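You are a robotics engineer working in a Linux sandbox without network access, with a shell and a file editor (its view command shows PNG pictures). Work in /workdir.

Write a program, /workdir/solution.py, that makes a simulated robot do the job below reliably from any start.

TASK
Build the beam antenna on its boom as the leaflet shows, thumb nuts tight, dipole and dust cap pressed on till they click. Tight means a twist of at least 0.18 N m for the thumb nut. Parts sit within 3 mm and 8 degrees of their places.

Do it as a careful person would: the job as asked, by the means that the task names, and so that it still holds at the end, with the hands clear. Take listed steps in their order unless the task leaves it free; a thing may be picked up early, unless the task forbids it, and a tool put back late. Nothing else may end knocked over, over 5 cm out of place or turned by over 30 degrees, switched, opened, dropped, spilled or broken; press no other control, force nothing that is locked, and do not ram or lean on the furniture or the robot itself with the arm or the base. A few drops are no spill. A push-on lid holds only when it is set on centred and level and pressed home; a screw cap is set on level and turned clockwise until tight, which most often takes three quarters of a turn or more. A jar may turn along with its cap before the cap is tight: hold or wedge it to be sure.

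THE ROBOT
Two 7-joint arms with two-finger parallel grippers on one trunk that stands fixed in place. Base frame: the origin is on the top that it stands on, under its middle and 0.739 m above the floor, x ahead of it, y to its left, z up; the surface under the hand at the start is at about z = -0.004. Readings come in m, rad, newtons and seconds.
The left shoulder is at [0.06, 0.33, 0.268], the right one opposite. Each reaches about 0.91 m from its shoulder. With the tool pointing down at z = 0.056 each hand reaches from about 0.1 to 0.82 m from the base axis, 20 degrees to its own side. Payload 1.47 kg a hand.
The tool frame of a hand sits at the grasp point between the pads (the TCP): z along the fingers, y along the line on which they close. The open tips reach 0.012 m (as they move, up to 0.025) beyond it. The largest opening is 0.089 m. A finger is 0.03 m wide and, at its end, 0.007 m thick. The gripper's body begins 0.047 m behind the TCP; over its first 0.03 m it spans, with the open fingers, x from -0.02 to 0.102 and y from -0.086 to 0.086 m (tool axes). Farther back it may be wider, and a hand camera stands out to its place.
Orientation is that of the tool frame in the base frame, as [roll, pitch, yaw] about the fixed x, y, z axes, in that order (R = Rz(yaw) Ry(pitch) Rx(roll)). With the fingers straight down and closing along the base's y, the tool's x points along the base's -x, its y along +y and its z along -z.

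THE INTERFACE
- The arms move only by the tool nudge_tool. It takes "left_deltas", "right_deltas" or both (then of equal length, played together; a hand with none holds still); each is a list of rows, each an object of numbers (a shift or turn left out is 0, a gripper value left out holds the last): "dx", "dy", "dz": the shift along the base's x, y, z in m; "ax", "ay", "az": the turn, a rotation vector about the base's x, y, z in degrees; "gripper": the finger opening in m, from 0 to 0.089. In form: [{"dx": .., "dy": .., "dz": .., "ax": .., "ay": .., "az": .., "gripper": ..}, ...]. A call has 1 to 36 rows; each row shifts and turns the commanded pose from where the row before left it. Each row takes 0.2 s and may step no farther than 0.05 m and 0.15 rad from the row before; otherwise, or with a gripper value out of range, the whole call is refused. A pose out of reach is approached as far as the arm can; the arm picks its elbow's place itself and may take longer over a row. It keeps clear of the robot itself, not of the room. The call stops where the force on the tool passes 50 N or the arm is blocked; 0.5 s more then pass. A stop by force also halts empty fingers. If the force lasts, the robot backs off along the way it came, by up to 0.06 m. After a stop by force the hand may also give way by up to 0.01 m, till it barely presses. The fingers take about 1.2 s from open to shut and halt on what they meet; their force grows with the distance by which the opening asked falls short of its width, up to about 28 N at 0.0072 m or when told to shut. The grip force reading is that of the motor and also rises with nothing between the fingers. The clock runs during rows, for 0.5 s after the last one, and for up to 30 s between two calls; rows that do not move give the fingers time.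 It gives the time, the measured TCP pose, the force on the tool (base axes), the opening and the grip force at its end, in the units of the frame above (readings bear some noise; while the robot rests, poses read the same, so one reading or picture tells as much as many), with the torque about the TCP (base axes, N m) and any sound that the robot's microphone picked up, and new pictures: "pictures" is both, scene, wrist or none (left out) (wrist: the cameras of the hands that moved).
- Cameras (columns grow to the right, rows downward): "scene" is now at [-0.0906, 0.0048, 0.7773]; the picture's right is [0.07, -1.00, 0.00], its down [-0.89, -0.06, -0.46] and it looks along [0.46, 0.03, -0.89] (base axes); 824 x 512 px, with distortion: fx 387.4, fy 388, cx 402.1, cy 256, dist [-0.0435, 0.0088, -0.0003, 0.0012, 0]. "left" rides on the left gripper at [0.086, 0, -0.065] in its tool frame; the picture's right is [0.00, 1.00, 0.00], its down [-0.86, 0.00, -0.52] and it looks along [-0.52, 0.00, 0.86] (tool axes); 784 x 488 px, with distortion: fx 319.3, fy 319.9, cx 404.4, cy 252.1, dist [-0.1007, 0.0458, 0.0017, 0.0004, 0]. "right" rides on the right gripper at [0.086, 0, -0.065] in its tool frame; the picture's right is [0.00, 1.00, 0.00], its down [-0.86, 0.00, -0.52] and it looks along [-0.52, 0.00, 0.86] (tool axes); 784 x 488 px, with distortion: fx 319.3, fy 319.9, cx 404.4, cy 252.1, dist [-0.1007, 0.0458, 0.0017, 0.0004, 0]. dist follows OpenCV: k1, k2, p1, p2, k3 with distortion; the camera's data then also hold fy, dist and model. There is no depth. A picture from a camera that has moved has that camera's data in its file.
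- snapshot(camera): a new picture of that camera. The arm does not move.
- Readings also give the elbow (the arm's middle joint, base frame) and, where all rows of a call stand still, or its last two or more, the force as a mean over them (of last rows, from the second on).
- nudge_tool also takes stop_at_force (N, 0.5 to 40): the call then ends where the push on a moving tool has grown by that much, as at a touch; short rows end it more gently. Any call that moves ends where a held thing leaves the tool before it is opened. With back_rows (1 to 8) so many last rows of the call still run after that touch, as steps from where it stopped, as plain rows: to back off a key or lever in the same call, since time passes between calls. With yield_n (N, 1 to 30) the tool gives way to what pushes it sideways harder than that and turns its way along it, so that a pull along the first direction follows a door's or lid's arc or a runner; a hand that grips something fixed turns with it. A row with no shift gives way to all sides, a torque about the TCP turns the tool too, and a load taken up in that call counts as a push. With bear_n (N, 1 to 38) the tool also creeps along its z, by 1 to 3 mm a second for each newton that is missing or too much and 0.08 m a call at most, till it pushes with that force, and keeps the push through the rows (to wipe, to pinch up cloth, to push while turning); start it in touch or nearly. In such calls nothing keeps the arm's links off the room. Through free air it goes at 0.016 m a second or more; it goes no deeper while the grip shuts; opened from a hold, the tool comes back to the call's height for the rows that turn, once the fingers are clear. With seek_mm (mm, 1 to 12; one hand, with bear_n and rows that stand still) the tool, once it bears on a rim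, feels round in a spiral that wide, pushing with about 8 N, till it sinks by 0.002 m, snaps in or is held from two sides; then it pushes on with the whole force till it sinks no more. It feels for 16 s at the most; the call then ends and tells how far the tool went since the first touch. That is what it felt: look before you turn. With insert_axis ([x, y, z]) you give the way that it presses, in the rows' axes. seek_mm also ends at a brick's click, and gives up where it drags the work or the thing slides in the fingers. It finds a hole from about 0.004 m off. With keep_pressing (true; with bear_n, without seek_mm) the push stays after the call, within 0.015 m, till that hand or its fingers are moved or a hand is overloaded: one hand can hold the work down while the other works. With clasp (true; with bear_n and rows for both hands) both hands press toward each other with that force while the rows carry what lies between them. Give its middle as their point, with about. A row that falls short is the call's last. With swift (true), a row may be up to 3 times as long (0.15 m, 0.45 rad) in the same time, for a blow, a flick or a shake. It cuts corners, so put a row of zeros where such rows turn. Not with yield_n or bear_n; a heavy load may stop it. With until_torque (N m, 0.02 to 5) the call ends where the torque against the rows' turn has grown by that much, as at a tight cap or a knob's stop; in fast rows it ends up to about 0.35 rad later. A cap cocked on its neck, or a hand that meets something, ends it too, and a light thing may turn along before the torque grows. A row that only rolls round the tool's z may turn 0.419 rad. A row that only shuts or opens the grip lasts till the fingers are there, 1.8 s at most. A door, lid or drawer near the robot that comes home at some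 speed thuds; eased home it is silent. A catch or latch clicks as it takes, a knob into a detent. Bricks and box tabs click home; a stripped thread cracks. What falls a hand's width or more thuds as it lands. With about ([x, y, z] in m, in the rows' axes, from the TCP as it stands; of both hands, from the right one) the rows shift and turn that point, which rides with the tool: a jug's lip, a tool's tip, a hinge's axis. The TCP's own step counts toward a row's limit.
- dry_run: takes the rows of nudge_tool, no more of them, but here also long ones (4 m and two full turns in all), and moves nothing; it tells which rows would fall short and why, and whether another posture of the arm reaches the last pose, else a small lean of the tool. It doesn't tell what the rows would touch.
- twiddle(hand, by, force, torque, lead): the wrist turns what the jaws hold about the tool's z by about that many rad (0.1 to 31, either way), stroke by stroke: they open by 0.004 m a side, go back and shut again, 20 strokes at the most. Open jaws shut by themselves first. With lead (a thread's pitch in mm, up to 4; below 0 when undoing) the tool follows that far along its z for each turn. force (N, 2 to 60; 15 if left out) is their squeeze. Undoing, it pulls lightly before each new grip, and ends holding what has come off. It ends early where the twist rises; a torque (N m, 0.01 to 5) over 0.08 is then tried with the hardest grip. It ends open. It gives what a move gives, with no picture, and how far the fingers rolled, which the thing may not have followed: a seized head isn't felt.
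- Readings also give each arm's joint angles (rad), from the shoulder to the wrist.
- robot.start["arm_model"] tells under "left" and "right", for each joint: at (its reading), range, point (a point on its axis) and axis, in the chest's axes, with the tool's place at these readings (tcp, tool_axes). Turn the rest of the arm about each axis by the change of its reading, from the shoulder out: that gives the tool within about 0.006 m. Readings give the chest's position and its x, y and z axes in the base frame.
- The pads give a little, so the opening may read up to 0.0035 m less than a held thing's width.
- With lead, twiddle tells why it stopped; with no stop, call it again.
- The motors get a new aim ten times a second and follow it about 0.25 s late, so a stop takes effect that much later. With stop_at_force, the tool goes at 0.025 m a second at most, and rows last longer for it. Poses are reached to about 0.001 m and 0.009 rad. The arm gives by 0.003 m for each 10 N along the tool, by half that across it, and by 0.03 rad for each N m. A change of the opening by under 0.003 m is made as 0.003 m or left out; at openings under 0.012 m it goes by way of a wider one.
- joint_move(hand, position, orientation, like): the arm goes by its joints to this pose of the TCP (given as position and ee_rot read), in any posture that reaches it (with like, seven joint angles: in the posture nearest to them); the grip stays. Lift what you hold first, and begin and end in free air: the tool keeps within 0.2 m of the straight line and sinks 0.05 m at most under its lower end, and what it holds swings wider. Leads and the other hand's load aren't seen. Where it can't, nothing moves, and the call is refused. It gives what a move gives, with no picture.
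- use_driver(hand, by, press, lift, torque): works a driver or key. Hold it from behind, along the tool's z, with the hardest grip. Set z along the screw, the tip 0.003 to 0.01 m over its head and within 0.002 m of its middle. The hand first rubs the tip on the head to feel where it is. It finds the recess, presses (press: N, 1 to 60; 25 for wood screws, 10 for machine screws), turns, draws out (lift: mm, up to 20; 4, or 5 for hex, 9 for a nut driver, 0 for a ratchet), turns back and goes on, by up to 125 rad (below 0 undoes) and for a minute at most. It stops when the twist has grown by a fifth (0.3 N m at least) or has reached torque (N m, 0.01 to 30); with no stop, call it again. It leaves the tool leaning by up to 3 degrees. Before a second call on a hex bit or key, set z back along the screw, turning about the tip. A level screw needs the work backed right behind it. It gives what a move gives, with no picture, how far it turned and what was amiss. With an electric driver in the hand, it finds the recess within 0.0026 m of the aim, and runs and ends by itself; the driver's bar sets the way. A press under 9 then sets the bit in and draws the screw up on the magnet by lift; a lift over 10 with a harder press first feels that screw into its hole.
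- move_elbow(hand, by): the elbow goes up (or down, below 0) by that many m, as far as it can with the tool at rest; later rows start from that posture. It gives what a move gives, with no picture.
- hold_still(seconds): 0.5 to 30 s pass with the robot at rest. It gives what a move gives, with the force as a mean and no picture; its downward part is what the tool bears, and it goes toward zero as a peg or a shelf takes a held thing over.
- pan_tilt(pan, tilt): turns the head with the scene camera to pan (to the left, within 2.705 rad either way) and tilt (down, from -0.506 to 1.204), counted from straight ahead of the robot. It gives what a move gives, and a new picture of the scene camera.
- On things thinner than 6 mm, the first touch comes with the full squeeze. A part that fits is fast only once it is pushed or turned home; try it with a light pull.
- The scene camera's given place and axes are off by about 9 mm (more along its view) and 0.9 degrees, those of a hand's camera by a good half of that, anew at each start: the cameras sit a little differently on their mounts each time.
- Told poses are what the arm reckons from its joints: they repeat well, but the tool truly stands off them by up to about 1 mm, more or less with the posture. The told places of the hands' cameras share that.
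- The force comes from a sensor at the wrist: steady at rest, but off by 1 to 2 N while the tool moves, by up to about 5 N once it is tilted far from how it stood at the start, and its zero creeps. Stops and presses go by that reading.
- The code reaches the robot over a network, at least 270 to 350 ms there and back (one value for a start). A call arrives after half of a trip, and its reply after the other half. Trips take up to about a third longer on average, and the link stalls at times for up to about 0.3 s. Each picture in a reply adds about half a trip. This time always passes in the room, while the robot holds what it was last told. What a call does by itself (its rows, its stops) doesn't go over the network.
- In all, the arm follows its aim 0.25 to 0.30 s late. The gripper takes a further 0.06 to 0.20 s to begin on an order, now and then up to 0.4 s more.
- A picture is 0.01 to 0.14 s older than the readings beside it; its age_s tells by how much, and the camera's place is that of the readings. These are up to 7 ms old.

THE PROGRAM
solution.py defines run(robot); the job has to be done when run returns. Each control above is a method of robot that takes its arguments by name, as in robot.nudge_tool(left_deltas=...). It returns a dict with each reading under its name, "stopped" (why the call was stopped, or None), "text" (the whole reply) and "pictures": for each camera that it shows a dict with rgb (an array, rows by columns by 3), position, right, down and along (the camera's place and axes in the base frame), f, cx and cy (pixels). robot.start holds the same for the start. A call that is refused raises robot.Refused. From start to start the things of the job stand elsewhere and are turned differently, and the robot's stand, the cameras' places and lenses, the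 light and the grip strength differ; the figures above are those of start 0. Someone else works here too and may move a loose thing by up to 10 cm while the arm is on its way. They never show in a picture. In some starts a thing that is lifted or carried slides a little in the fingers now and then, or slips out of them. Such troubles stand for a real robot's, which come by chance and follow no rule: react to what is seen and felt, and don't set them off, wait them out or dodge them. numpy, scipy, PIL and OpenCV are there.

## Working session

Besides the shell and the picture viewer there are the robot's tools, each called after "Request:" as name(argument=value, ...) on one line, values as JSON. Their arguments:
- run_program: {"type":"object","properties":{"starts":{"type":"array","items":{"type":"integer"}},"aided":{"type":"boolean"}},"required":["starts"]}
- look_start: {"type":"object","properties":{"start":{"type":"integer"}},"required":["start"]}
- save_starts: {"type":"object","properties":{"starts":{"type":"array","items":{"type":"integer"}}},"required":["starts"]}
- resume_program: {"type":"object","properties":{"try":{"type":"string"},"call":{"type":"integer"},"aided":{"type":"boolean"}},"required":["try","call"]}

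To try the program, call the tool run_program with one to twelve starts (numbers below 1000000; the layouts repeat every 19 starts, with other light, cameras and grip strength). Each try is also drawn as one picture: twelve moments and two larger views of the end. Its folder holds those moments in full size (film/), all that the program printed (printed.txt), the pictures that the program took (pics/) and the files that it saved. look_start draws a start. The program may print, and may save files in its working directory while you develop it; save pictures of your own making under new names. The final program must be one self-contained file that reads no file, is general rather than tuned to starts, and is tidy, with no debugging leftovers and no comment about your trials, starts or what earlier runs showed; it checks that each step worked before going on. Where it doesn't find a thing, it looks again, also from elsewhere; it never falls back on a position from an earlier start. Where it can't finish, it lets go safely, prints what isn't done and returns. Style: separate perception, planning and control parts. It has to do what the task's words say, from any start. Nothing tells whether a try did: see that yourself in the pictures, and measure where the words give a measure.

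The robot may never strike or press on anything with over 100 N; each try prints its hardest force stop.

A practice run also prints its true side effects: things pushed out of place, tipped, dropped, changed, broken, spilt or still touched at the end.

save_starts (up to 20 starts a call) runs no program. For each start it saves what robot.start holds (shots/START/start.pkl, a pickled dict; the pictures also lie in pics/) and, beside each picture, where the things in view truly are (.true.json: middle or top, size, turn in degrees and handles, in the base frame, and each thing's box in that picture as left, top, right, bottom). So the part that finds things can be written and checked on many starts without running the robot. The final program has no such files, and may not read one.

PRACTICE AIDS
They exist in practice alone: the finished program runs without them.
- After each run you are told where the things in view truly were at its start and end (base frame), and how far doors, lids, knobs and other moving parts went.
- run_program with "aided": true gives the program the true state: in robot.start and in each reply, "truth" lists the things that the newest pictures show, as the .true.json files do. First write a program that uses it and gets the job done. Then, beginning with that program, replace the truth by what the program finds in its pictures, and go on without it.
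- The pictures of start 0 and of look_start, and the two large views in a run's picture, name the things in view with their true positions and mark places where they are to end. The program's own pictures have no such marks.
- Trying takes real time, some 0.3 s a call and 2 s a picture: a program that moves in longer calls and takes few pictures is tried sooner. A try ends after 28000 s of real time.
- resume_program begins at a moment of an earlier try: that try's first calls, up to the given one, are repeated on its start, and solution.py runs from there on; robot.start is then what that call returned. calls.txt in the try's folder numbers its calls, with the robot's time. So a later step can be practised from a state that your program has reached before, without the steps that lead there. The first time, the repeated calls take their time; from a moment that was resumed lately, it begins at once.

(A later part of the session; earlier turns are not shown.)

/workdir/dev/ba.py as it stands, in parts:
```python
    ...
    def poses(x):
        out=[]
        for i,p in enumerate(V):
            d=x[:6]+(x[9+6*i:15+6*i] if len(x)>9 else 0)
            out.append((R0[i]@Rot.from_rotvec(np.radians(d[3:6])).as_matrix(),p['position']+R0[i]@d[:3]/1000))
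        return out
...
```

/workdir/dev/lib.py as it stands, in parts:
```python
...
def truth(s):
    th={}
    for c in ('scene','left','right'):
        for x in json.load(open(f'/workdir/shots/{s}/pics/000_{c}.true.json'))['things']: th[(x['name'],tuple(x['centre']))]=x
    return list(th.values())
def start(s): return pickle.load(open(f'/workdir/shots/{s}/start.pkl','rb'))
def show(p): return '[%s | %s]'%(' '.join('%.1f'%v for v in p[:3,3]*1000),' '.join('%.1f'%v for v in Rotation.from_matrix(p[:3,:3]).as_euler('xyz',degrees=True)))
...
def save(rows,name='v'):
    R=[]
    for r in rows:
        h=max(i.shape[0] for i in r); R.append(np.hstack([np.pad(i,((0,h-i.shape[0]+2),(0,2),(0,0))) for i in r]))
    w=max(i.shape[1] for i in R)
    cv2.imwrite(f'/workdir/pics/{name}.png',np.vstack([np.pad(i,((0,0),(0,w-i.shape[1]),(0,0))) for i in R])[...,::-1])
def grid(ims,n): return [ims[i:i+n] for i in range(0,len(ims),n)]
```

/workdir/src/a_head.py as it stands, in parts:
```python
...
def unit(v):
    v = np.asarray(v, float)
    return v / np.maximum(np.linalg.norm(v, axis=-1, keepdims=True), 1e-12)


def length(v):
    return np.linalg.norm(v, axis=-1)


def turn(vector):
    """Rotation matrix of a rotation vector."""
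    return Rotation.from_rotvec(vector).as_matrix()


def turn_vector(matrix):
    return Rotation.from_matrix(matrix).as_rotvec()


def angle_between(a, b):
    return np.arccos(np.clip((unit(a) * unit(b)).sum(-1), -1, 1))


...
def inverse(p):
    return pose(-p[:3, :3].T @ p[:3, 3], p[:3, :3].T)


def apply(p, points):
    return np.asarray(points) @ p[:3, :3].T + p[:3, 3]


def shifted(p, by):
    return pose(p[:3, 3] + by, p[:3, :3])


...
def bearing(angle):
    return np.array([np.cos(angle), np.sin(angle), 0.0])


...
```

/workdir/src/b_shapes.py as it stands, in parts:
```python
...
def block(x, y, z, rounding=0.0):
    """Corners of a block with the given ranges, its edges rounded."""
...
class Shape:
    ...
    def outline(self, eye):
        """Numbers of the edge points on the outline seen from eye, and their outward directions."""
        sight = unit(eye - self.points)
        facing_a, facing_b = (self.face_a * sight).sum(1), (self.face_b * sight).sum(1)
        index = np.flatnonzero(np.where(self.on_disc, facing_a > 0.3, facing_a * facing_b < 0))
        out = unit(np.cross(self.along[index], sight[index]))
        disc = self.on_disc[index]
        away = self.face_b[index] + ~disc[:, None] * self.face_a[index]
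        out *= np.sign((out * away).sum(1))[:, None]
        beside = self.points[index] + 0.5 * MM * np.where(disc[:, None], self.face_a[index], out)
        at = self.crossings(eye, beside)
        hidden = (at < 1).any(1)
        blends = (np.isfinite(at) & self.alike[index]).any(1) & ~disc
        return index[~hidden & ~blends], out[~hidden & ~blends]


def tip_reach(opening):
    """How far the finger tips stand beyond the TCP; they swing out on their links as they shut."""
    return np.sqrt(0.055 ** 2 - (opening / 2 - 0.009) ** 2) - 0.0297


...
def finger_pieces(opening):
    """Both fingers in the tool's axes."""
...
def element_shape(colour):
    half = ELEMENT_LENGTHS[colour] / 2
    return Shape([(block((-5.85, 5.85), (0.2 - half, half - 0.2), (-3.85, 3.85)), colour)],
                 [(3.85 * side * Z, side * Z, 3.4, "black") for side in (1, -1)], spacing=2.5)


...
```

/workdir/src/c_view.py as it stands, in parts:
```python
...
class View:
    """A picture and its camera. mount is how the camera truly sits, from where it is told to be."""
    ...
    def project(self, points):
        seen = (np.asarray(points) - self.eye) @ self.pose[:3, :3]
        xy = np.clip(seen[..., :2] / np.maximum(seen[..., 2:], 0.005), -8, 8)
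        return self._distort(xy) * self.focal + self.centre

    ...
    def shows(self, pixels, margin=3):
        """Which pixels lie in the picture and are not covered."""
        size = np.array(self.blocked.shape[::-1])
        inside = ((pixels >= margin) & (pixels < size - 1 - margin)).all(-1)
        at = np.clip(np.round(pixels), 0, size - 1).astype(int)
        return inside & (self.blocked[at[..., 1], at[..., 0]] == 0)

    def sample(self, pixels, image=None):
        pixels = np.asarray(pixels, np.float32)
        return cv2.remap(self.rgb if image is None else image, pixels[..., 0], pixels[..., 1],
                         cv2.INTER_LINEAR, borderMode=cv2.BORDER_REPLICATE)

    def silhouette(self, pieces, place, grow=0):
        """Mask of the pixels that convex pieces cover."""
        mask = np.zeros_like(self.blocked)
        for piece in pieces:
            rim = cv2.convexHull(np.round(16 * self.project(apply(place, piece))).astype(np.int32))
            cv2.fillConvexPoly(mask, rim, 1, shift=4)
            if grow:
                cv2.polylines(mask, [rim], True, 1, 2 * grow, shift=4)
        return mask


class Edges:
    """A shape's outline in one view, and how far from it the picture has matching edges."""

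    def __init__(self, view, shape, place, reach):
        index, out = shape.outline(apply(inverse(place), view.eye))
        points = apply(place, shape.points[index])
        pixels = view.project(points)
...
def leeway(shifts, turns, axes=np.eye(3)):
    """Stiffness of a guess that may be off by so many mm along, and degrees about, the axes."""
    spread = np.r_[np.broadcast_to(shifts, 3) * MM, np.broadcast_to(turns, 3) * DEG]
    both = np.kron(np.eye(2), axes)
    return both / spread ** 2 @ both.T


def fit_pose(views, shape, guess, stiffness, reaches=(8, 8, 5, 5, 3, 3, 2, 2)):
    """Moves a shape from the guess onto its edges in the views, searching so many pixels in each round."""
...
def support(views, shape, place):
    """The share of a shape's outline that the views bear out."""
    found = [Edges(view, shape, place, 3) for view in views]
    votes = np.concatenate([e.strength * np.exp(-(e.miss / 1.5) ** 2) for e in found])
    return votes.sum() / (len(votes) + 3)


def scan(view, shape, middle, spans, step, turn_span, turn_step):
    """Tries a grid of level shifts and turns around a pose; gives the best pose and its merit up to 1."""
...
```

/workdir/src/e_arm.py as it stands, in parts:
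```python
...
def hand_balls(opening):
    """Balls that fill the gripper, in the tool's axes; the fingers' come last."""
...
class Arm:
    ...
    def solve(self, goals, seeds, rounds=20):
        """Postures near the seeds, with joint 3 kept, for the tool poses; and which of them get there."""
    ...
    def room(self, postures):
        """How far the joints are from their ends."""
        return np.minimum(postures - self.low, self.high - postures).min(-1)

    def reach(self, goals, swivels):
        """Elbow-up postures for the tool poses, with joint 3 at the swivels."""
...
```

```bash
cd /workdir; cat > src/b_skinds.py <<'EOF'


class Kind:
    """A sort of part.

    jaws lists the part's axes along which it can be gripped, each with its width;
    tips is the height of the finger tips over the part's origin in a grip from above;
    rests are the ways it can lie; spins is how many turns about z look the same (0: all).
    """

    def __init__(self, name, shape, colour, jaws, tips, rests, spins):
        self.name, self.shape, self.colour, self.spins = name, shape, colour, spins
        self.jaws = [(side * axis, width * MM) for axis, width in jaws for side in (1, -1)]
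        self.tips = tips * MM
        self.rests = [turn(np.multiply(rest, DEG)) for rest in rests]
        self.long = shape.radius > 0.05

    def alikes(self, place):
        """The poses that cannot be told from this one."""
        count = self.spins or 24
        return [place @ pose(axes=turn(2 * np.pi * i / count * Z)) for i in range(count)]


def round_jaws(width):
    return [(bearing(a * DEG), width) for a in range(0, 180, 15)]


SADDLES = Kind("saddle", SADDLE, "black", [(X, 24), (Y, 30)], -1.5,
               [(0, 0, 0), (0, 90, 0), (90, 0, 0), (180, 0, 0), (18, 0, 0)], 2)
NUTS = Kind("thumb nut", NUT, "brass", round_jaws(26), -4, [(0, 0, 0), (180, 0, 0), (35, 0, 0), (90, 0, 0)], 0)
CAPS = Kind("dust cap", CAP, "orange", round_jaws(21), -3.5, [(0, 0, 0), (30, 0, 0), (90, 0, 0)], 0)
DIPOLES = Kind("dipole", DIPOLE, "white", [(X, 30)], -6.5,
               [(0, a, 0) for a in (0, 90, -90, 40, -40, 135, -135, 180)], 2)
ELEMENTS = [Kind(colour + " element", element_shape(colour), colour, [(X, 12)], -2.5, [(0, 0, 0), (0, 90, 0)], 2)
            for colour in ELEMENT_LENGTHS]
EOF
cat > src/d_find.py <<'EOF'


def colour_mask(colour, relative):
    """Which pixels have a part's colour; relative is the picture divided by the bench's own colour."""
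    r, g, b = np.moveaxis(relative, -1, 0)
    grey = relative.mean(-1)
    if colour == "black":
        return relative.max(-1) < 0.62
    if colour == "white":
        return (grey > 1.25) & (b > 0.7 * r)
    if colour == "brass":
        return (g > 1.3 * b) & (r > 0.95 * g) & (r < 1.5 * g) & (r > 0.85) & (b > 0.22 * r)
    if colour == "orange":
        return (r > 1.6 * g) & (g > 1.15 * b) & (r > 0.8)
    if colour == "red":
        return (r > 2.6 * g) & (r > 2.6 * b) & (r > 0.5)
    if colour == "gold":
        return (g > 2.6 * b) & (r > g) & (r < 1.8 * g) & (r > 0.7)
    if colour == "green":
        return (g > 1.6 * r) & (g > 1.3 * b) & (g > 0.4)
    return (b > 1.8 * r) & (b > 1.35 * g) & (b > 0.5)


class Plan:
    """A view redrawn from straight above, with only what lies on the open bench."""

    CELL = 1.5 * MM

    def __init__(self, view, bench, middle=(0, 0), half=(0.62, 0.45)):
        self.view, self.height = view, bench.level + 12 * MM
        self.corner = np.subtract(middle, half)
        self.frame = bench.boom @ pose(12 * MM * Z)
        x, y = np.meshgrid(*[c + np.arange(0, 2 * h, self.CELL) for c, h in zip(self.corner, half)])
        pixels = view.project(apply(self.frame, np.stack([x, y, 0 * x], -1)).astype(np.float32))
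        self.open = view.shows(pixels) & (view.sample(pixels, bench.furniture_mask(view)) == 0) & bench.holds(x, y)
        colours = view.sample(pixels)
        bare = self.open & (view.sample(pixels, view.silhouette(BOARD.pieces, bench.board)) == 0)
        self.relative = colours / np.maximum(np.median(colours[bare], 0) if bare.sum() > 500 else 110, 1)

    def spots(self, kind):
        """Patches that may be such a part, as level poses with y along the patch; the likeliest first."""
        mask = (colour_mask(kind.colour, self.relative) & self.open).astype(np.uint8)
        slim = kind in ELEMENTS or kind is NUTS
        if kind is not DIPOLES:
            mask = cv2.morphologyEx(mask, cv2.MORPH_CLOSE, disc(7 if slim else 3))
        solid = cv2.morphologyEx(mask, cv2.MORPH_OPEN, disc(3 if slim else 7))
        size = np.sort(np.ptp(kind.shape.pieces[0], axis=0))
        usual = 1.25 * size[1] * size[2] / self.CELL ** 2
        count, labels, stats, middles = cv2.connectedComponentsWithStats(solid)
        found = []
        for i in range(1, count):
            share = stats[i, cv2.CC_STAT_AREA] / usual
            if 0.2 < share < 3.5:
                angle, line = self._longest_line(mask, middles[i])
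                if not kind.long or line > 0.3:
                    place = pose([*(self.corner + middles[i] * self.CELL), 0], turn((angle - np.pi / 2) * Z))
                    found.append((abs(np.log(share)) - 3 * line * kind.long, self.frame @ place))
        return [place for _, place in sorted(found, key=lambda f: f[0])]

    def _longest_line(self, mask, middle):
        angles = np.arange(0, np.pi, 2 * DEG)
        steps = np.arange(-0.07, 0.07, self.CELL) / self.CELL
        lines = middle + steps[:, None] * np.c_[np.cos(angles), np.sin(angles)][:, None]
        filled = self.view.sample(lines, cv2.dilate(mask, disc(13)).astype(np.float32)).mean(1)
        smooth = sum(np.roll(filled, k) for k in range(-4, 5))
        return angles[smooth.argmax()], filled.max()


def disc(size):
    return cv2.getStructuringElement(cv2.MORPH_ELLIPSE, (size, size))


def spots_near(view, bench, kind, place, within):
    """Patches of a kind around a place, the nearest first."""
    middle = apply(inverse(bench.boom), place)[:2]
    half = within + kind.shape.radius + 0.02
    spots = Plan(view, bench, middle, (half, half)).spots(kind)
    spots = [s for s in spots if length(s[:2, 3] - place[:2]) < within]
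    return spots if kind.long else sorted(spots, key=lambda s: length(s[:2, 3] - place[:2]))


def meeting_point(views, points, near):
    """Where the lines of sight to the points come closest to each other."""
    normal, push = 0.003 * np.eye(3), 0.003 * near
    for view, point in zip(views, points):
        sight = unit(point - view.eye)
        across = np.eye(3) - np.outer(sight, sight)
        normal, push = normal + across, push + across @ point
    return np.linalg.solve(normal, push)


def identify(views, kind, spot):
    """The pose of the part near a spot, whichever way it lies, and how well the views bear it out."""
    tried = []
    for rest in kind.rests:
        upright = abs(rest[2, 2]) > 0.999
        if kind.long or (upright and not kind.spins):
            angles = [0]
        else:
            angles = range(0, 180 if upright else 360, 30 if kind.spins else 45)
        for angle, slide in itertools.product(angles, (-12, 0, 12) if kind in ELEMENTS else (0,)):
            guess = spot @ pose(slide * MM * Y, turn(angle * DEG * Z) @ rest)
            place = fit_pose(views, kind.shape, guess, leeway(6, (1, 1, 15), guess[:3, :3].T), (12, 9, 6, 4))
            tried.append((support(views, kind.shape, place), place))
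    tried.sort(key=lambda t: -t[0])
    places = [fit_pose(views, kind.shape, place, leeway(4, 8), (7, 5, 4, 3, 3, 2, 2)) for _, place in tried[:6]]
    merits = [support(views, kind.shape, place) for place in places]
    return places[np.argmax(merits)], max(merits)
EOF
cat > src/f_plan.py <<'EOF'


def box(frame, x, y, z):
    """An obstacle with the given ranges (mm) in a frame."""
    ranges = np.array([x, y, z]) * MM
    return frame @ pose(ranges.mean(1)), np.abs(np.diff(ranges)[:, 0]) / 2


def box_corners(obstacle):
    frame, half = obstacle
    return apply(frame, block(*np.outer(half, (-1, 1))))


class Bench:
    """What is known to stand on the bench. The boom's stand is set square to the bench and the wall."""

    def __init__(self, boom, shoulders):
        self.boom, self.shoulders = boom, shoulders
        self.leaflet = self.board = self.rack = None
        self.built = []
        self.loose = []

    @property
    def level(self):
        return self.boom[2, 3]

    @staticmethod
    def holds(x, y):
        """Whether places, in the boom's axes, lie on this job's stretch of the bench."""
        return (x > -0.53) & (x < 0.59) & (y < 0.35) & (y > -0.42)

    def stand_boxes(self):
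        boxes = [box(self.boom, (-194, 194), (-10.5, 10.5), (49, BOOM_TOP)),
                 box(self.boom, (-113, 107), (-60, 60), (0, 15)),
                 box(self.boom, (-23, 17), (-20, 20), (15, 50)),
                 box(self.boom, (SOCKET_PLACE - 15, SOCKET_PLACE + 15), (-20, 20), (BOOM_TOP, SOCKET_TOP))]
        return boxes + [box(self.boom, (x - 3, x + 3), (-3, 3), (BOOM_TOP, STUD_TOP)) for x in STUD_PLACES]

    def mast_boxes(self):
        return [box(np.eye(4), (-60, 55), (-55, 55), (-10, 70)), box(np.eye(4), (-90, 75), (-28, 28), (70, 135)),
                box(np.eye(4), (-150, 25), (-25, 25), (135, 450))]

    def leaflet_boxes(self):
        if self.leaflet is None:
            return [box(self.boom, (-330, 260), (215, 360), (0, 265))]
        panel = self.leaflet @ pose(-96 * MM * Y, turn(62.1 * DEG * X))
        return [box(panel, (-211, 211), (0, 299), (-3, 2)), box(self.leaflet, (-211, 211), (-96, 97), (0, 2)),
                box(self.leaflet, (-110, 110), (0, 97), (0, 170))]

    @staticmethod
    def part_box(kind, place):
        corners = kind.shape.corners / MM
        return box(place, *np.c_[corners.min(0), corners.max(0)])

    def obstacles(self):
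        """The wall, the neighbouring jobs, the head and everything that has been found."""
        boxes = [box(self.boom, (-2000, 2000), (358, 900), (0, 2000)),
                 box(self.boom, (660, 1500), (-350, 360), (0, 200)),
                 box(self.boom, (820, 1500), (150, 360), (0, 280)),
                 box(self.boom, (-1500, -518), (-110, 140), (0, 40)),
                 box(self.boom, (-555, -515), (65, 115), (0, 92)),
                 box(self.boom, (-1500, -760), (-200, 140), (0, 100)),
                 box(self.boom, (-1500, -700), (140, 360), (0, 280)),
                 box(np.eye(4), (-170, -20), (-60, 60), (450, 860))]
        boxes += self.stand_boxes() + self.mast_boxes() + self.leaflet_boxes()
        if self.board is not None:
            boxes.append(box(self.board, (-95, 95), (-100, 100), (0, 8)))
        if self.rack is not None:
            boxes.append(box(self.rack, (-100, 100), (-60, 60), (0, 9)))
            boxes += [box(self.rack, (-100, 50), (side * 38, side * 52), (0, 18)) for side in (1, -1)]
            boxes.append(box(self.rack, (60, 90), (-20, 20), (0, 20)))
        return boxes + [self.part_box(*part) for part in self.built + self.loose]

    def distance(self, points):
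        """How far points are from the bench top and from all on it."""
        nearest = points[..., 2] - self.level
        for frame, half in self.obstacles():
            over = np.abs((points - frame[:3, 3]) @ frame[:3, :3]) - half
            outside = np.maximum(over, 0)
            depth = np.minimum(np.maximum(np.maximum(over[..., 0], over[..., 1]), over[..., 2]), 0)
            nearest = np.minimum(nearest, np.sqrt(np.einsum("...i,...i", outside, outside)) + depth)
        return nearest

    def furniture_mask(self, view):
        """Pixels that show the stand, the leaflet, what is built, or the robot's feet."""
        plates = [box(pose(s * [1, 1, 0]), (-88, 72), (-72, 72), (-6, 0)) for s in self.shoulders]
        boxes = self.stand_boxes() + self.mast_boxes() + self.leaflet_boxes() + plates
        boxes += [self.part_box(*part) for part in self.built]
        return view.silhouette([fine_edges(box_corners(b)) for b in boxes], np.eye(4), 2)

    def forget(self, kind, place, within):
        self.loose = [(k, p) for k, p in self.loose if k is not kind or length(p[:2, 3] - place[:2]) > within]


def fine_edges(corners):
    """Points on all lines between the corners, so that a large box can be drawn through a bending lens."""
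    shares = np.linspace(0, 0.5, 4)[:, None, None, None]
    return (corners * shares + corners[:, None] * (1 - shares)).reshape(-1, 3)


def tool_axes(approach, closing):
    return np.stack([np.cross(closing, approach), closing, approach], 1)


def downward(azimuth, lean=0.0):
    """Tool axes with the fingers down and the camera toward the azimuth; a lean lifts the camera."""
    return tool_axes(-Z, bearing(azimuth - np.pi / 2)) @ turn(lean * Y)


class Planner:
    """Chooses postures and ways for one arm that keep clear of the bench and of the robot."""

    def __init__(self, arm, bench, posture, opening, load, other_balls):
        self.arm, self.bench, self.posture, self.other_balls = arm, bench, posture, other_balls
        self.on_tool = np.r_[hand_balls(opening), load]
        self.delicate = FINGER_BALLS + len(load)

    def hand_gaps(self, tools):
        """Room around the gripper's body, and around its fingers and load, at the tool poses."""
        middles = self.on_tool[:, :3] @ tools[:, :3, :3].transpose(0, 2, 1) + tools[:, None, :3, 3]
        gaps = self.bench.distance(middles) - self.on_tool[:, 3]
        return gaps[:, :-self.delicate].min(1), gaps[:, -self.delicate:].min(1)

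    def gaps(self, postures):
        """Room between the arm and the bench's things, and between the arm and the robot."""
        middles, radii, links = self.arm.balls(postures, self.on_tool)
        moving = links > 2
        to_bench = (self.bench.distance(middles[:, moving]) - radii[moving] - 8 * MM * (links[moving] < 7)).min(1)
        others, other_radii = self.other_balls
        far, near = links > 4, links < 3
        return to_bench, np.minimum(
            ball_gap(middles[:, moving], radii[moving], others[None], other_radii),
            ball_gap(middles[:, far], radii[far], middles[:, near], radii[near]))

    def ranked(self, tools, costs, room=3 * MM):
        """(cost, number, posture) for those tool poses that the arm can take, the cheapest first."""
        tools, costs = np.array(tools), np.array(costs, float)
        body, fingers = self.hand_gaps(tools)
        left, found = np.flatnonzero((body > max(room, 2 * MM)) & (fingers > room)), []
        for swivels in ((0,), (0.5, -0.5, 1.0, -1.0)):
            if len(left) == 0:
                break
            numbers, swivel = np.repeat(left, len(swivels)), np.tile(swivels, len(left))
            postures, good = self.arm.reach(tools[numbers], swivel)
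            if not good.any():
                continue
            numbers, postures = numbers[good], postures[good]
            to_bench, to_robot = self.gaps(postures)
            strain = (8 * np.maximum(0.25 - self.arm.room(postures), 0) + 100 * np.maximum(0.03 - to_robot, 0)
                      + 2 * np.maximum(0.8 - postures[:, 3], 0) + 2 * np.maximum(0.4 - np.abs(postures[:, 5]), 0))
            total = (costs[numbers] + strain + 0.5 * np.abs(postures[:, 2]) + 60 * np.maximum(0.015 - body[numbers], 0)
                     + 0.1 * np.abs(postures - self.posture).max(1))
            clear = (to_bench > room) & (to_robot > 4 * MM)
            found += zip(total[clear], numbers[clear], postures[clear])
            left = np.setdiff1d(left, numbers[clear & (strain < 0.3)])
            left = left[costs[left] < min((f[0] for f in found), default=np.inf)]
        return sorted(found, key=lambda f: f[0])

    def looks(self, target, size, camera, distances, apart=()):
        """Ranked postures from which the hand's camera has a free sight of a target, away from earlier eyes."""
        tools, costs = [], []
        for azimuth, lean, distance in itertools.product(range(0, 360, 30), (-25, -10, 5, 20), distances):
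            axes = downward(azimuth * DEG, lean * DEG)
            tools.append(pose(target - axes @ apply(camera, distance * Z), axes))
            costs.append(abs(lean) / 60 + 8 * (distance - distances[0]))
        tools, costs = np.array(tools), np.array(costs)
        eyes = (tools @ camera)[:, :3, 3]
        shares = np.linspace(0.2, 0.9, 12)
        lines = target + (eyes - target)[:, None] * shares[:, None]
        free = self.bench.distance(lines)
        for shoulder in self.bench.shoulders:
            free = np.minimum(free, length((lines - shoulder)[..., :2]) - 0.05)
        costs += 300 * np.maximum(size * (1 - shares) - free, 0).max(1)
        for eye in apart:
            costs += 6 * np.maximum(0.6 - angle_between(eyes - target, eye - target), 0)
        order = np.argsort(costs)
        return [posture for _, _, posture in self.ranked(tools[order], costs[order], 12 * MM)]

    def _straight(self, a, b, ends):
        """Whether the arm can go from one posture to the other with all joints turning evenly."""
        postures = np.linspace(a, b, int(np.abs((b - a) * [3, 3, 2, 2, 1, 1, 0.6]).max() / 0.06) + 3)
        places = self.arm.tools(postures)[:, :3, 3]
        chord = np.linspace(places[0], places[-1], len(places))
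        if length(places - chord).max() > 0.17 or places[:, 2].min() < chord[:, 2].min() - 0.035:
            return False
        for gaps, at_ends, wanted in zip(self.gaps(postures), self.gaps(ends), (0.025, 0.015)):
            eased = at_ends[:, None] - 1.5 * MM + 0.04 * np.abs(postures - ends[:, None]).max(2)
            if (gaps < np.minimum(wanted, eased.min(0))).any():
                return False
        return True

    def way(self, goal):
        """Postures that lead to the goal, or None."""
        ends = np.array([self.posture, goal])
        if self._straight(*ends, ends):
            return [goal]
        stops = list(ends)
        for posture, tool in zip(ends, self.arm.tools(ends)):
            outward = unit((tool[:3, 3] - self.arm.shoulder) * [1, 1, 0])
            shifts = [-0.06 * tool[:3, 2], 0.06 * Z, 0.13 * Z, 0.22 * Z, 0.12 * (Z + outward), 0.12 * (Z - outward)]
            postures, good = self.arm.solve([shifted(tool, s) for s in shifts], [posture] * len(shifts))
            stops += list(postures[good])
            stops += [np.array([posture[0] + posture[2], -0.5, 0, 2.35, 0, 1.3, roll]) for roll in ends[:, 6]]
        stops = np.array(stops)
        cost = np.abs((stops - stops[:, None]) * [1.5, 1.5, 1, 1, 1, 1, 0.5]).max(2) + 0.6
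        frontier, reached = [(0.0, [0])], set()
        while frontier:
            frontier.sort(key=lambda f: -f[0] - cost[f[1][-1], 1] * (f[1][-1] != 1))
            spent, route = frontier.pop()
            if route[-1] in reached or (len(route) > 1 and not self._straight(*stops[route[-2:]], ends)):
                continue
            if route[-1] == 1:
                return list(stops[route[1:]])
            reached.add(route[-1])
            frontier += [(spent + cost[route[-1], i], route + [i]) for i in range(len(stops)) if i not in reached]
        return None


def ball_gap(a, a_radii, b, b_radii):
    """The least gap between two sets of balls, for each posture."""
    squares = (a * a).sum(2)[:, :, None] + (b * b).sum(2)[:, None] - 2 * a @ b.transpose(0, 2, 1)
    return (np.sqrt(np.maximum(squares, 0)) - a_radii[:, None] - b_radii).min((1, 2))


class Grip:
    """A way to hold a part: the tool's pose in the part's axes, and how far it leans from straight above."""

    def __init__(self, tool, width, lean, cost):
        self.tool, self.width, self.lean, self.cost = tool, width, lean, cost


def grips(kind, place):
    """Ways to take a part as it lies."""
    found = []
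    down = -place[2, :3]
    for (closing, width), lean in itertools.product(kind.jaws, np.arange(-165, 181, 15) * DEG):
        axes = tool_axes(-Z, closing) @ turn(lean * Y)
        slant = angle_between(axes[:, 2], down)
        if slant > 50 * DEG:
            continue
        cost = 0.5 * slant + abs(closing @ down)
        if abs(lean) < 1e-6:
            tips = kind.tips * Z
        else:
            tips = 4 * MM * axes[:, 2] + np.clip(14 * MM * np.sin(lean), -7 * MM, 7 * MM) * axes[:, 0]
            cost += 2.5 + abs(lean) + 6 * (-130 * DEG < lean < -50 * DEG)
        for back in (0, 1.5, 3, 4.5):
            tool = pose(tips - (tip_reach(width) + back * MM) * axes[:, 2], axes)
            found.append(Grip(tool, width, lean, cost + 0.1 * back ** 2))
    return found
EOF
cat > src/g_control.py <<'EOF'


# ======================================================================
# Control
# ======================================================================

WIDE_OPEN = 0.089


class Trouble(Exception):
    """A step did not work out; it may be tried again."""


class Link:
    """The line to the robot, which keeps its newest readings."""

    def __init__(self, robot):
        self.robot, self.readings = robot, dict(robot.start)

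    def call(self, name, **arguments):
        try:
            reply = getattr(self.robot, name)(**arguments)
        except self.robot.Refused as refusal:
            raise Trouble(f"{name} was refused: {refusal}") from refusal
        self.readings.update(reply)
        return reply

    def picture(self, camera):
        return self.call("snapshot", camera=camera)["pictures"][camera]


class Hand:
    """One arm with its gripper and camera."""

    def __init__(self, link, side):
        self.link, self.side = link, side
        self.arm = Arm(link.readings["arm_model"][side], np.array(link.readings["chest position"]))
        self.told_camera = inverse(self.pose) @ View(link.readings["pictures"][side]).told
        self.mount = np.eye(4)
        self.other = self.bench = self.boom = None
        self.kind = self.held = None

    def read(self, name):
        return np.array(self.link.readings[f"{self.side}_{name}"], float)

    @property
    def pose(self):
        return pose(self.read("position"), Rotation.from_euler("xyz", self.read("ee_rot")).as_matrix())

    @property
    def posture(self):
        return self.read("joint angles")

    @property
    def opening(self):
        return float(self.read("opening"))

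    @property
    def camera(self):
        return self.told_camera @ self.mount

    @property
    def part(self):
        """Where the held part is."""
        return self.pose @ self.held

    def load_balls(self):
        if self.kind is None:
            return np.zeros((0, 4))
        points = self.kind.shape.points
        points = apply(self.held, points[::len(points) // 40])
        return np.c_[points, np.zeros(len(points))]

    def balls(self):
        middles, radii, _ = self.arm.balls(self.posture, hand_balls(self.opening))
        return middles[0], radii

    def planner(self, opening=None, loaded=True):
        return Planner(self.arm, self.bench, self.posture, self.opening if opening is None else opening,
                       self.load_balls()[:None if loaded else 0], self.other.balls())

    def view(self):
        """A picture from the resting hand, with the robot's own parts marked as covered."""
        self.link.call("hold_still", seconds=0.5)
        view = View(self.link.picture(self.side), self.mount)
        fingers = [corners * MM for corners, _ in finger_pieces(self.opening)]
        view.blocked = view.silhouette(fingers, self.pose, 4)
        middles, radii = self.balls()
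        view.cover(middles[:18], radii[:18])
        view.cover(*self.other.balls())
        return view

    def nudge(self, rows, **options):
        return self.link.call("nudge_tool", **{self.side + "_deltas": rows}, **options)

    @staticmethod
    def rows(shift, twist=np.zeros(3), step=0.02):
        count = int(min(32, max(1, np.ceil(length(shift) / step), np.ceil(length(twist) / 0.1))))
        values = np.r_[shift, np.asarray(twist) / DEG] / count
        return [dict(zip(("dx", "dy", "dz", "ax", "ay", "az"), values.tolist()))] * count

    def offset(self, goal):
        now = self.pose
        return goal[:3, 3] - now[:3, 3], turn_vector(goal[:3, :3] @ now[:3, :3].T)

    def can_move(self, goal):
        reply = self.link.call("dry_run", **{self.side + "_deltas": self.rows(*self.offset(goal))})
        return "short" not in reply["text"]

    def move(self, goal, step=0.02, **options):
        """Straight to a pose of the tool."""
        return self.nudge(self.rows(*self.offset(goal), step), **options)

    def shift(self, by, step=0.02, **options):
        return self.nudge(self.rows(by, step=step), **options)

    def settle(self, goal):
        """To a nearby pose, as closely as the arm's steps of a millimetre and half a degree allow."""
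        for _ in range(4):
            shift, twist = self.offset(goal)
            if np.abs(shift).max() < 0.62 * MM and np.abs(twist).max() < 0.4 * DEG:
                return
            self.nudge(self.rows(np.round(shift / MM) * MM, np.round(2 * twist / DEG) * DEG / 2, 0.01) + [{}] * 2)

    def grip(self, opening):
        return self.nudge([{"gripper": float(np.clip(opening, 0, WIDE_OPEN))}])

    def release(self, opening):
        self.grip(opening)
        self.kind = self.held = None

    def travel(self, goals):
        """By the joints to the first of these postures that has a clear way."""
        for goal in goals[:5]:
            if np.abs(goal - self.posture).max() < 0.003:
                return
            way = self.planner().way(goal)
            if way is not None and all(self._joint_move(posture) for posture in way):
                return
        raise Trouble(f"the {self.side} arm has no clear way")

    def _joint_move(self, posture):
        tool = self.arm.tools(posture)[0]
        try:
            reply = self.link.call("joint_move", hand=self.side, position=tool[:3, 3].tolist(), like=posture.tolist(),
                                   orientation=Rotation.from_matrix(tool[:3, :3]).as_euler("xyz").tolist())
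        except Trouble:
            return False
        if reply["stopped"]:
            raise Trouble(f"the {self.side} arm stopped: {reply['stopped']}")
        return True

    def parked(self):
        """A posture out to the arm's own side, clear of the work and of the head camera's sight."""
        return np.array([np.sign(self.arm.shoulder[1]) * self.arm.axes[0, 2] * 1.5, -0.7, 0, 2.4, 0, 1.44, 0])

    def park(self):
        if np.abs(self.parked() - self.posture)[:6].max() > 0.15:
            self.travel([np.r_[self.parked()[:6], np.clip(self.posture[6], -1.5, 1.5)]])
EOF
python3 - <<'EOF'
s=open('src/c_view.py').read()
s=s.replace('''        for piece in pieces:
            rim = cv2.convexHull(np.round(16 * self.project(apply(place, piece))).astype(np.int32))
''','''        for piece in pieces:
            points = apply(place, piece)
            points = points[unit(points - self.eye) @ self.pose[:3, 2] > 0.15]
            if len(points) < 3:
                continue
            rim = cv2.convexHull(np.round(16 * self.project(points)).astype(np.int32))
''')
s=s.replace('''        return mask


class Edges''','''        return mask

    def cover(self, middles, radii):
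        """Marks what lies behind these balls as covered."""
        rings = [rod(m, m + MM * unit(m - self.eye), 1.15 * r, 10) for m, r in zip(middles, radii) if r > 0.01]
        self.blocked |= self.silhouette(rings, np.eye(4))


class Edges''')
s=s.replace("        disc = self","        XX")
open('src/c_view.py','w').write(s)
s=open('src/d_find.py').read()
s=s.replace("disc(","brush(").replace("class Plan:","class TopView:").replace("Plan(view","TopView(view")
open('src/d_find.py','w').write(s)
EOF
cat > src/d_scene.py <<'EOF'


def find_boom(view):
    """The boom ahead of the robot, from the head camera; None if it does not show."""
    ahead = pose([0.35, 0, -4 * MM], turn(-np.pi / 2 * Z))
    boom, merit = scan(view, BOOM, ahead, (0.15, 0.3), 8 * MM, 27 * DEG, 3 * DEG)
    return fit_pose([view], BOOM, boom, leeway((10, 10, 1), (0.1, 0.1, 3)), (5, 3, 2, 2)) if merit > 0.45 else None


def level_on_boom(view, boom):
    """Corrects the head camera's pose so that it sees the boom where it is known to be."""
    seen, _ = scan(view, BOOM, boom, (0.048, 0.048), 4 * MM, 3 * DEG, 1.5 * DEG)
    seen = fit_pose([view], BOOM, seen, leeway(10, (0.3, 0.3, 2)), (4, 3, 2, 2))
    view.pose = boom @ inverse(seen) @ view.pose


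def find_flat(view, shape, around, spans):
    """A large thing that stands level on the bench near a pose."""
    place, _ = scan(view, shape, around, spans, 6 * MM, 15 * DEG, 2.5 * DEG)
    return fit_pose([view], shape, place, leeway((6, 6, 0.1), (0.01, 0.01, 3)), (4, 3, 2))
EOF
cat > dev/t7.py <<'EOF'
from lib import *
KINDS={'element saddle':SADDLES,'thumb nut':NUTS,'dust cap':CAPS,'loop dipole':DIPOLES,**{k.name:k for k in ELEMENTS}}
class Fake:
    def __init__(s,st): s.start=st
def setup(s):
    st=start(s);link=Link(Fake(st));H=[Hand(link,x) for x in('left','right')];H[0].other,H[1].other=H[1],H[0]
    v=View(st['pictures']['scene'])
    for h in H: v.cover(*h.balls())
    b=Bench(find_boom(v),[h.arm.shoulder for h in H])
    T=[x for x in truth(s) if x['name']=='antenna boom']
    if T:
        b.boom=pose([*T[0]['centre'][:2],T[0]['foot_top_z'][0]],turn(T[0]['yaw']*DEG*Z)); level_on_boom(v,b.boom)
    b.leaflet=find_flat(v,LEAFLET,b.boom@pose([-0.02,0.24,0]),(0.06,0.15))
    b.board=find_flat(v,BOARD,b.boom@pose([0.33,0.02,0]),(0.12,0.12))
    for h in H: h.bench=b
    return v,b,H
if __name__=='__main__':
  ims=[]
  for s in range(19):
    v,b,H=setup(s);t=time.time()
    tv=TopView(v,b);out=[]
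    for n,k in KINDS.items():
        sp=tv.spots(k);T=[x for x in truth(s) if x['name']==n]
        d=np.array([[length(p[:2,3]-x['centre'][:2]) for x in T] for p in sp]).reshape(len(sp),len(T))
        miss=[x['centre'][:2] for j,x in enumerate(T) if not len(sp) or d[:,j].min()>0.03]
        extra=[(i,p[:2,3].round(2).tolist()) for i,p in enumerate(sp) if not T or d[i].min()>0.03]
        if miss: out.append(f'{k.name} MISS {miss}')
        if extra: out.append(f'{k.name} extra {extra}')
    print(s,'%.1fs'%(time.time()-t),'; '.join(out))
    if s in (0,3,13,18): ims.append((np.clip(tv.relative*110,0,255)*(0.5+0.5*tv.open[...,None])).astype(np.uint8)[::-1,:800])
  save(grid(ims,2))
EOF
cd dev; python3 t7.py
```

```text
0 0.2s saddle extra [(0, [0.32, 0.42]), (3, [0.24, 0.36]), (5, [0.23, 0.4]), (6, [0.26, 0.31]), (7, [0.33, 0.39]), (8, [0.3, 0.27]), (9, [0.28, 0.37]), (10, [0.27, 0.41]), (11, [0.35, 0.43]), (12, [0.28, 0.33]), (14, [0.37, 0.29]), (15, [0.26, 0.51])]; thumb nut extra [(4, [0.36, 0.45])]; dust cap extra [(1, [0.36, 0.37]), (2, [0.27, 0.35])]; dipole extra [(0, [0.22, -0.53])]
1 0.2s saddle extra [(0, [0.31, 0.36]), (1, [0.7, -0.51]), (4, [0.37, 0.26]), (7, [0.3, 0.28]), (8, [0.72, -0.35]), (9, [0.31, 0.42]), (10, [0.38, 0.5]), (11, [0.27, 0.51]), (12, [0.37, 0.29]), (13, [0.66, 0.32]), (14, [0.39, 0.4]), (15, [0.39, 0.44]), (16, [0.32, 0.33])]; thumb nut extra [(0, [0.39, 0.29]), (5, [0.45, 0.46])]; dust cap extra [(1, [0.34, 0.38]), (2, [0.39, 0.38]), (3, [0.42, 0.38])]; dipole extra [(1, [-0.03, 0.48]), (2, [0.3, -0.31]), (3, [0.69, 0.31])]
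2 0.2s saddle extra [(1, [0.46, 0.42]), (5, [0.67, 0.45]), (6, [0.5, 0.56]), (7, [0.43, 0.39]), (8, [0.56, 0.43])]; thumb nut MISS [[0.115, -0.261]]; thumb nut extra [(3, [0.56, 0.59]), (4, [0.5, 0.59])]; dust cap extra [(0, [0.53, 0.51]), (2, [0.45, 0.5]), (3, [0.58, 0.51])]; dipole extra [(0, [0.16, 0.63]), (1, [0.19, 0.57])]
3 0.2s saddle extra [(2, [0.19, 0.35]), (3, [0.28, 0.55]), (6, [0.23, 0.46]), (7, [0.29, 0.41]), (8, [0.23, 0.43]), (9, [0.25, 0.48]), (10, [0.22, 0.37]), (11, [0.2, 0.33]), (12, [0.27, 0.33])]; thumb nut extra [(0, [0.28, 0.33]), (5, [0.25, 0.5]), (6, [0.23, 0.29])]; dust cap extra [(0, [0.26, 0.42]), (2, [0.2, 0.39])]; dipole extra [(0, [-0.08, -0.14]), (1, [0.39, -0.24])]; gold element MISS [[0.192, 0.463]]; blue element MISS [[0.211, 0.43]]; blue element extra [(0, [0.24, 0.45])]
4 0.2s saddle extra [(0, [0.25, 0.29]), (2, [0.66, 0.39]), (6, [0.28, 0.26]), (7, [0.22, 0.34]), (8, [0.36, 0.26]), (9, [0.43, 0.24]), (10, [0.27, 0.4]), (11, [0.34, 0.28]), (12, [0.34, 0.22]), (13, [0.29, 0.37]), (14, [0.32, 0.34]), (15, [0.3, 0.51]), (16, [0.26, 0.44]), (17, [0.37, -0.21]), (18, [0.19, 0.38])]; thumb nut extra [(1, [0.36, 0.29]), (5, [0.3, 0.45])]; dust cap extra [(0, [0.32, 0.37]), (2, [0.26, 0.33])]; dipole extra [(0, [0.21, -0.47])]
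5 0.2s saddle extra [(1, [0.3, 0.31]), (2, [0.31, 0.38]), (3, [0.31, 0.35]), (6, [0.3, 0.28]), (8, [0.68, 0.29]), (9, [0.39, 0.34]), (10, [0.38, 0.42]), (11, [0.36, 0.23]), (12, [0.39, 0.38]), (13, [0.42, -0.17])]; thumb nut extra [(1, [0.37, 0.23]), (4, [0.3, 0.23])]; dust cap extra [(0, [0.41, 0.32]), (2, [0.33, 0.33])]; dipole extra [(0, [-0.04, -0.13]), (1, [-0.08, -0.22]), (3, [0.21, -0.55]), (4, [-0.07, -0.16]), (5, [-0.07, -0.08])]
6 0.2s saddle extra [(3, [0.64, 0.49]), (5, [0.36, 0.39]), (6, [0.36, 0.46]), (7, [0.31, 0.52]), (8, [0.29, 0.55]), (9, [0.34, 0.49]), (10, [0.33, 0.62]), (11, [0.39, 0.45])]; thumb nut MISS [[0.153, -0.056]]; thumb nut extra [(3, [0.31, 0.59])]; dust cap extra [(1, [0.35, 0.52]), (2, [0.33, 0.51]), (3, [0.31, 0.5])]; dipole extra [(0, [-0.06, 0.43]), (1, [0.16, 0.3])]; red element MISS [[0.304, 0.491]]; red element extra [(0, [0.33, 0.51])]; gold element MISS [[0.257, 0.551]]; gold element extra [(0, [0.29, 0.57])]; green element MISS [[0.327, 0.461]]; green element extra [(0, [0.35, 0.48])]
7 0.2s saddle extra [(0, [0.73, 0.26]), (1, [0.41, 0.38]), (2, [0.43, 0.27]), (3, [0.44, 0.41]), (4, [0.45, 0.45]), (7, [0.41, 0.31]), (9, [0.46, 0.49]), (10, [0.4, 0.35]), (11, [0.51, 0.38]), (12, [0.48, 0.31]), (14, [0.52, 0.41]), (15, [0.49, 0.27]), (16, [0.49, 0.34]), (17, [0.41, -0.17])]; thumb nut extra [(4, [0.52, 0.44])]; dust cap MISS [[0.11, -0.262]]; dust cap extra [(0, [0.52, 0.35]), (1, [0.45, 0.38])]; dipole extra [(1, [0.22, -0.53]), (2, [0.07, 0.55])]
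8 0.2s saddle extra [(0, [0.67, 0.38]), (5, [0.37, 0.39]), (6, [0.38, 0.53]), (7, [0.39, 0.46]), (8, [0.32, 0.36])]; thumb nut extra [(4, [0.38, 0.39]), (5, [0.44, 0.56])]; dust cap extra [(0, [0.4, 0.48]), (2, [0.33, 0.48])]; dipole extra [(1, [0.22, -0.49]), (2, [0.2, 0.47])]
9 0.2s saddle extra [(3, [0.28, 0.28]), (5, [0.33, 0.48]), (6, [0.25, 0.34]), (7, [0.36, 0.41]), (8, [0.68, -0.41]), (9, [0.31, 0.38]), (10, [0.65, 0.33]), (11, [0.37, 0.25]), (12, [0.34, 0.36])]; thumb nut extra [(0, [0.37, 0.26]), (5, [0.36, 0.43]), (6, [0.32, 0.22])]; dust cap extra [(0, [0.37, 0.35]), (2, [0.3, 0.32])]; dipole extra [(1, [0.12, -0.61]), (2, [0.72, -0.51]), (3, [-0.05, -0.15])]
10 0.2s saddle extra [(0, [0.18, 0.2]), (1, [0.19, 0.16]), (3, [0.16, 0.23]), (5, [0.12, 0.12]), (7, [0.14, 0.09]), (8, [0.2, 0.12]), (9, [0.1, 0.16]), (10, [0.17, 0.08]), (12, [0.68, -0.52]), (13, [0.21, 0.21]), (14, [0.13, 0.18]), (15, [0.23, 0.18]), (16, [0.11, 0.21]), (17, [0.69, -0.68]), (18, [0.15, 0.14]), (19, [0.09, 0.2]), (20, [0.16, 0.34]), (21, [0.24, 0.11]), (22, [0.19, 0.25])]; thumb nut extra [(4, [0.2, 0.27]), (5, [0.07, 0.21]), (6, [0.1, 0.21])]; dust cap extra [(0, [0.2, 0.19]), (2, [0.14, 0.16])]; dipole extra [(1, [0.33, -0.71])]
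11 0.2s saddle extra [(1, [0.58, 0.18]), (4, [0.42, 0.37]), (5, [0.41, 0.2]), (6, [0.32, 0.29]), (7, [0.36, 0.3]), (8, [0.49, 0.25]), (9, [0.37, 0.35]), (11, [0.69, 0.25]), (12, [0.41, 0.33]), (13, [0.44, -0.3]), (14, [0.24, 0.44])]; thumb nut extra [(4, [0.42, 0.4])]; dust cap extra [(1, [0.45, 0.32]), (2, [0.36, 0.27])]; dipole extra [(0, [0.16, -0.64]), (1, [0.19, -0.56])]
12 0.2s saddle extra [(1, [0.23, 0.38]), (3, [0.25, 0.35]), (4, [0.3, 0.43]), (5, [0.28, 0.46]), (8, [0.32, 0.49]), (9, [0.21, 0.42]), (10, [0.24, 0.44]), (11, [0.27, 0.32]), (12, [0.65, -0.21]), (13, [0.31, 0.31]), (14, [0.68, 0.44]), (15, [0.33, 0.45]), (16, [0.35, 0.42]), (17, [0.26, 0.4]), (18, [0.67, -0.41])]; thumb nut extra [(4, [0.32, 0.51])]; dust cap extra [(0, [0.33, 0.42]), (2, [0.26, 0.38])]; dipole extra [(0, [0.7, -0.31]), (2, [0.2, -0.47]), (3, [0.36, 0.34])]
13 0.2s saddle extra [(2, [0.68, -0.21]), (3, [0.37, 0.47]), (5, [0.39, 0.55]), (7, [0.41, 0.38]), (8, [0.37, 0.61]), (9, [0.47, 0.36]), (10, [0.4, 0.41]), (11, [0.47, 0.54]), (12, [0.4, 0.11]), (13, [0.48, 0.4]), (14, [0.34, 0.61]), (15, [0.65, 0.43])]; thumb nut extra [(4, [0.47, 0.56])]; dust cap extra [(0, [0.48, 0.48]), (2, [0.41, 0.49])]; dipole extra [(0, [-0.06, -0.15]), (1, [-0.04, -0.1]), (2, [0.18, 0.63]), (3, [0.2, -0.46])]
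14 0.2s saddle MISS [[0.162, -0.408]]; saddle extra [(2, [0.21, 0.28]), (3, [0.21, 0.32]), (4, [0.31, 0.32]), (5, [0.31, 0.39]), (6, [0.71, -0.59]), (7, [0.3, 0.29]), (9, [0.29, 0.21]), (10, [0.69, -0.42]), (11, [0.3, 0.24]), (12, [0.24, 0.32]), (13, [0.42, 0.38]), (14, [0.21, 0.24]), (15, [0.72, 0.21]), (16, [0.24, 0.28]), (17, [0.24, 0.24]), (18, [0.22, 0.21]), (19, [0.24, 0.21]), (20, [0.3, 0.36])]; thumb nut extra [(3, [0.34, 0.35]), (4, [0.27, 0.34]), (5, [0.2, 0.34])]; dust cap extra [(1, [0.31, 0.27]), (2, [0.24, 0.26])]; dipole extra [(0, [0.21, -0.53]), (2, [0.15, 0.39])]
15 0.2s saddle extra [(3, [0.26, 0.36]), (4, [0.71, -0.45]), (6, [0.2, 0.31]), (7, [0.22, 0.26]), (8, [0.3, 0.38]), (9, [0.29, 0.34]), (10, [0.22, 0.34]), (11, [0.3, 0.3]), (12, [0.31, 0.46]), (13, [0.28, 0.21]), (14, [0.23, 0.31]), (15, [0.31, 0.26]), (16, [0.25, 0.27]), (17, [0.54, 0.26]), (18, [0.35, 0.25]), (19, [0.24, 0.23])]; thumb nut extra [(2, [0.3, 0.41])]; dust cap extra [(1, [0.31, 0.33]), (2, [0.23, 0.29])]; dipole extra [(0, [0.22, -0.51]), (1, [0.11, -0.62])]
16 0.2s saddle extra [(1, [0.42, 0.38]), (2, [0.41, 0.3]), (3, [0.42, 0.34]), (4, [0.71, 0.19]), (7, [0.41, 0.27]), (8, [0.45, 0.21]), (9, [0.43, 0.24]), (10, [0.74, 0.34]), (11, [0.5, 0.33]), (12, [0.51, 0.36]), (13, [0.52, 0.22])]; thumb nut extra [(4, [0.57, 0.38])]; dust cap extra [(1, [0.51, 0.31]), (2, [0.44, 0.32]), (3, [0.55, 0.3])]; dipole extra [(0, [0.21, -0.57])]
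17 0.2s saddle extra [(2, [0.65, -0.28]), (4, [0.26, 0.44]), (5, [0.27, 0.36]), (7, [0.26, 0.4]), (8, [0.39, 0.37]), (9, [0.55, 0.47]), (10, [0.33, 0.44]), (11, [0.39, 0.44]), (12, [0.46, 0.49]), (13, [0.34, 0.41]), (14, [0.35, 0.35]), (15, [0.3, 0.36]), (16, [0.27, 0.33]), (17, [0.33, 0.3]), (18, [0.5, 0.48]), (19, [0.78, 0.3])]; thumb nut extra [(3, [0.33, 0.47]), (5, [0.35, 0.29]), (6, [0.4, 0.46]), (7, [0.26, 0.46])]; dust cap extra [(1, [0.37, 0.38]), (2, [0.29, 0.38])]
18 0.2s saddle MISS [[0.481, -0.277], [0.135, -0.24]]; saddle extra [(2, [0.69, 0.26]), (3, [0.45, 0.49]), (4, [0.44, 0.19]), (5, [0.11, -0.23]), (6, [0.44, -0.26]), (7, [0.37, 0.42]), (8, [0.28, 0.34]), (9, [-0.04, 0.38]), (10, [0.29, 0.32]), (11, [0.36, 0.31])]; thumb nut MISS [[0.249, -0.363], [0.445, -0.077], [0.496, -0.436]]; thumb nut extra [(0, [0.31, 0.29]), (1, [0.22, -0.34]), (2, [0.41, -0.07]), (3, [0.45, -0.41]), (5, [0.37, 0.31])]; dust cap MISS [[0.209, -0.079]]; dust cap extra [(0, [0.36, 0.4])]; dipole extra [(0, [0.06, 0.53]), (2, [0.57, -0.59]), (3, [-0.04, -0.31])]; gold element MISS [[0.327, 0.462]]; blue element MISS [[0.34, 0.426]]
```

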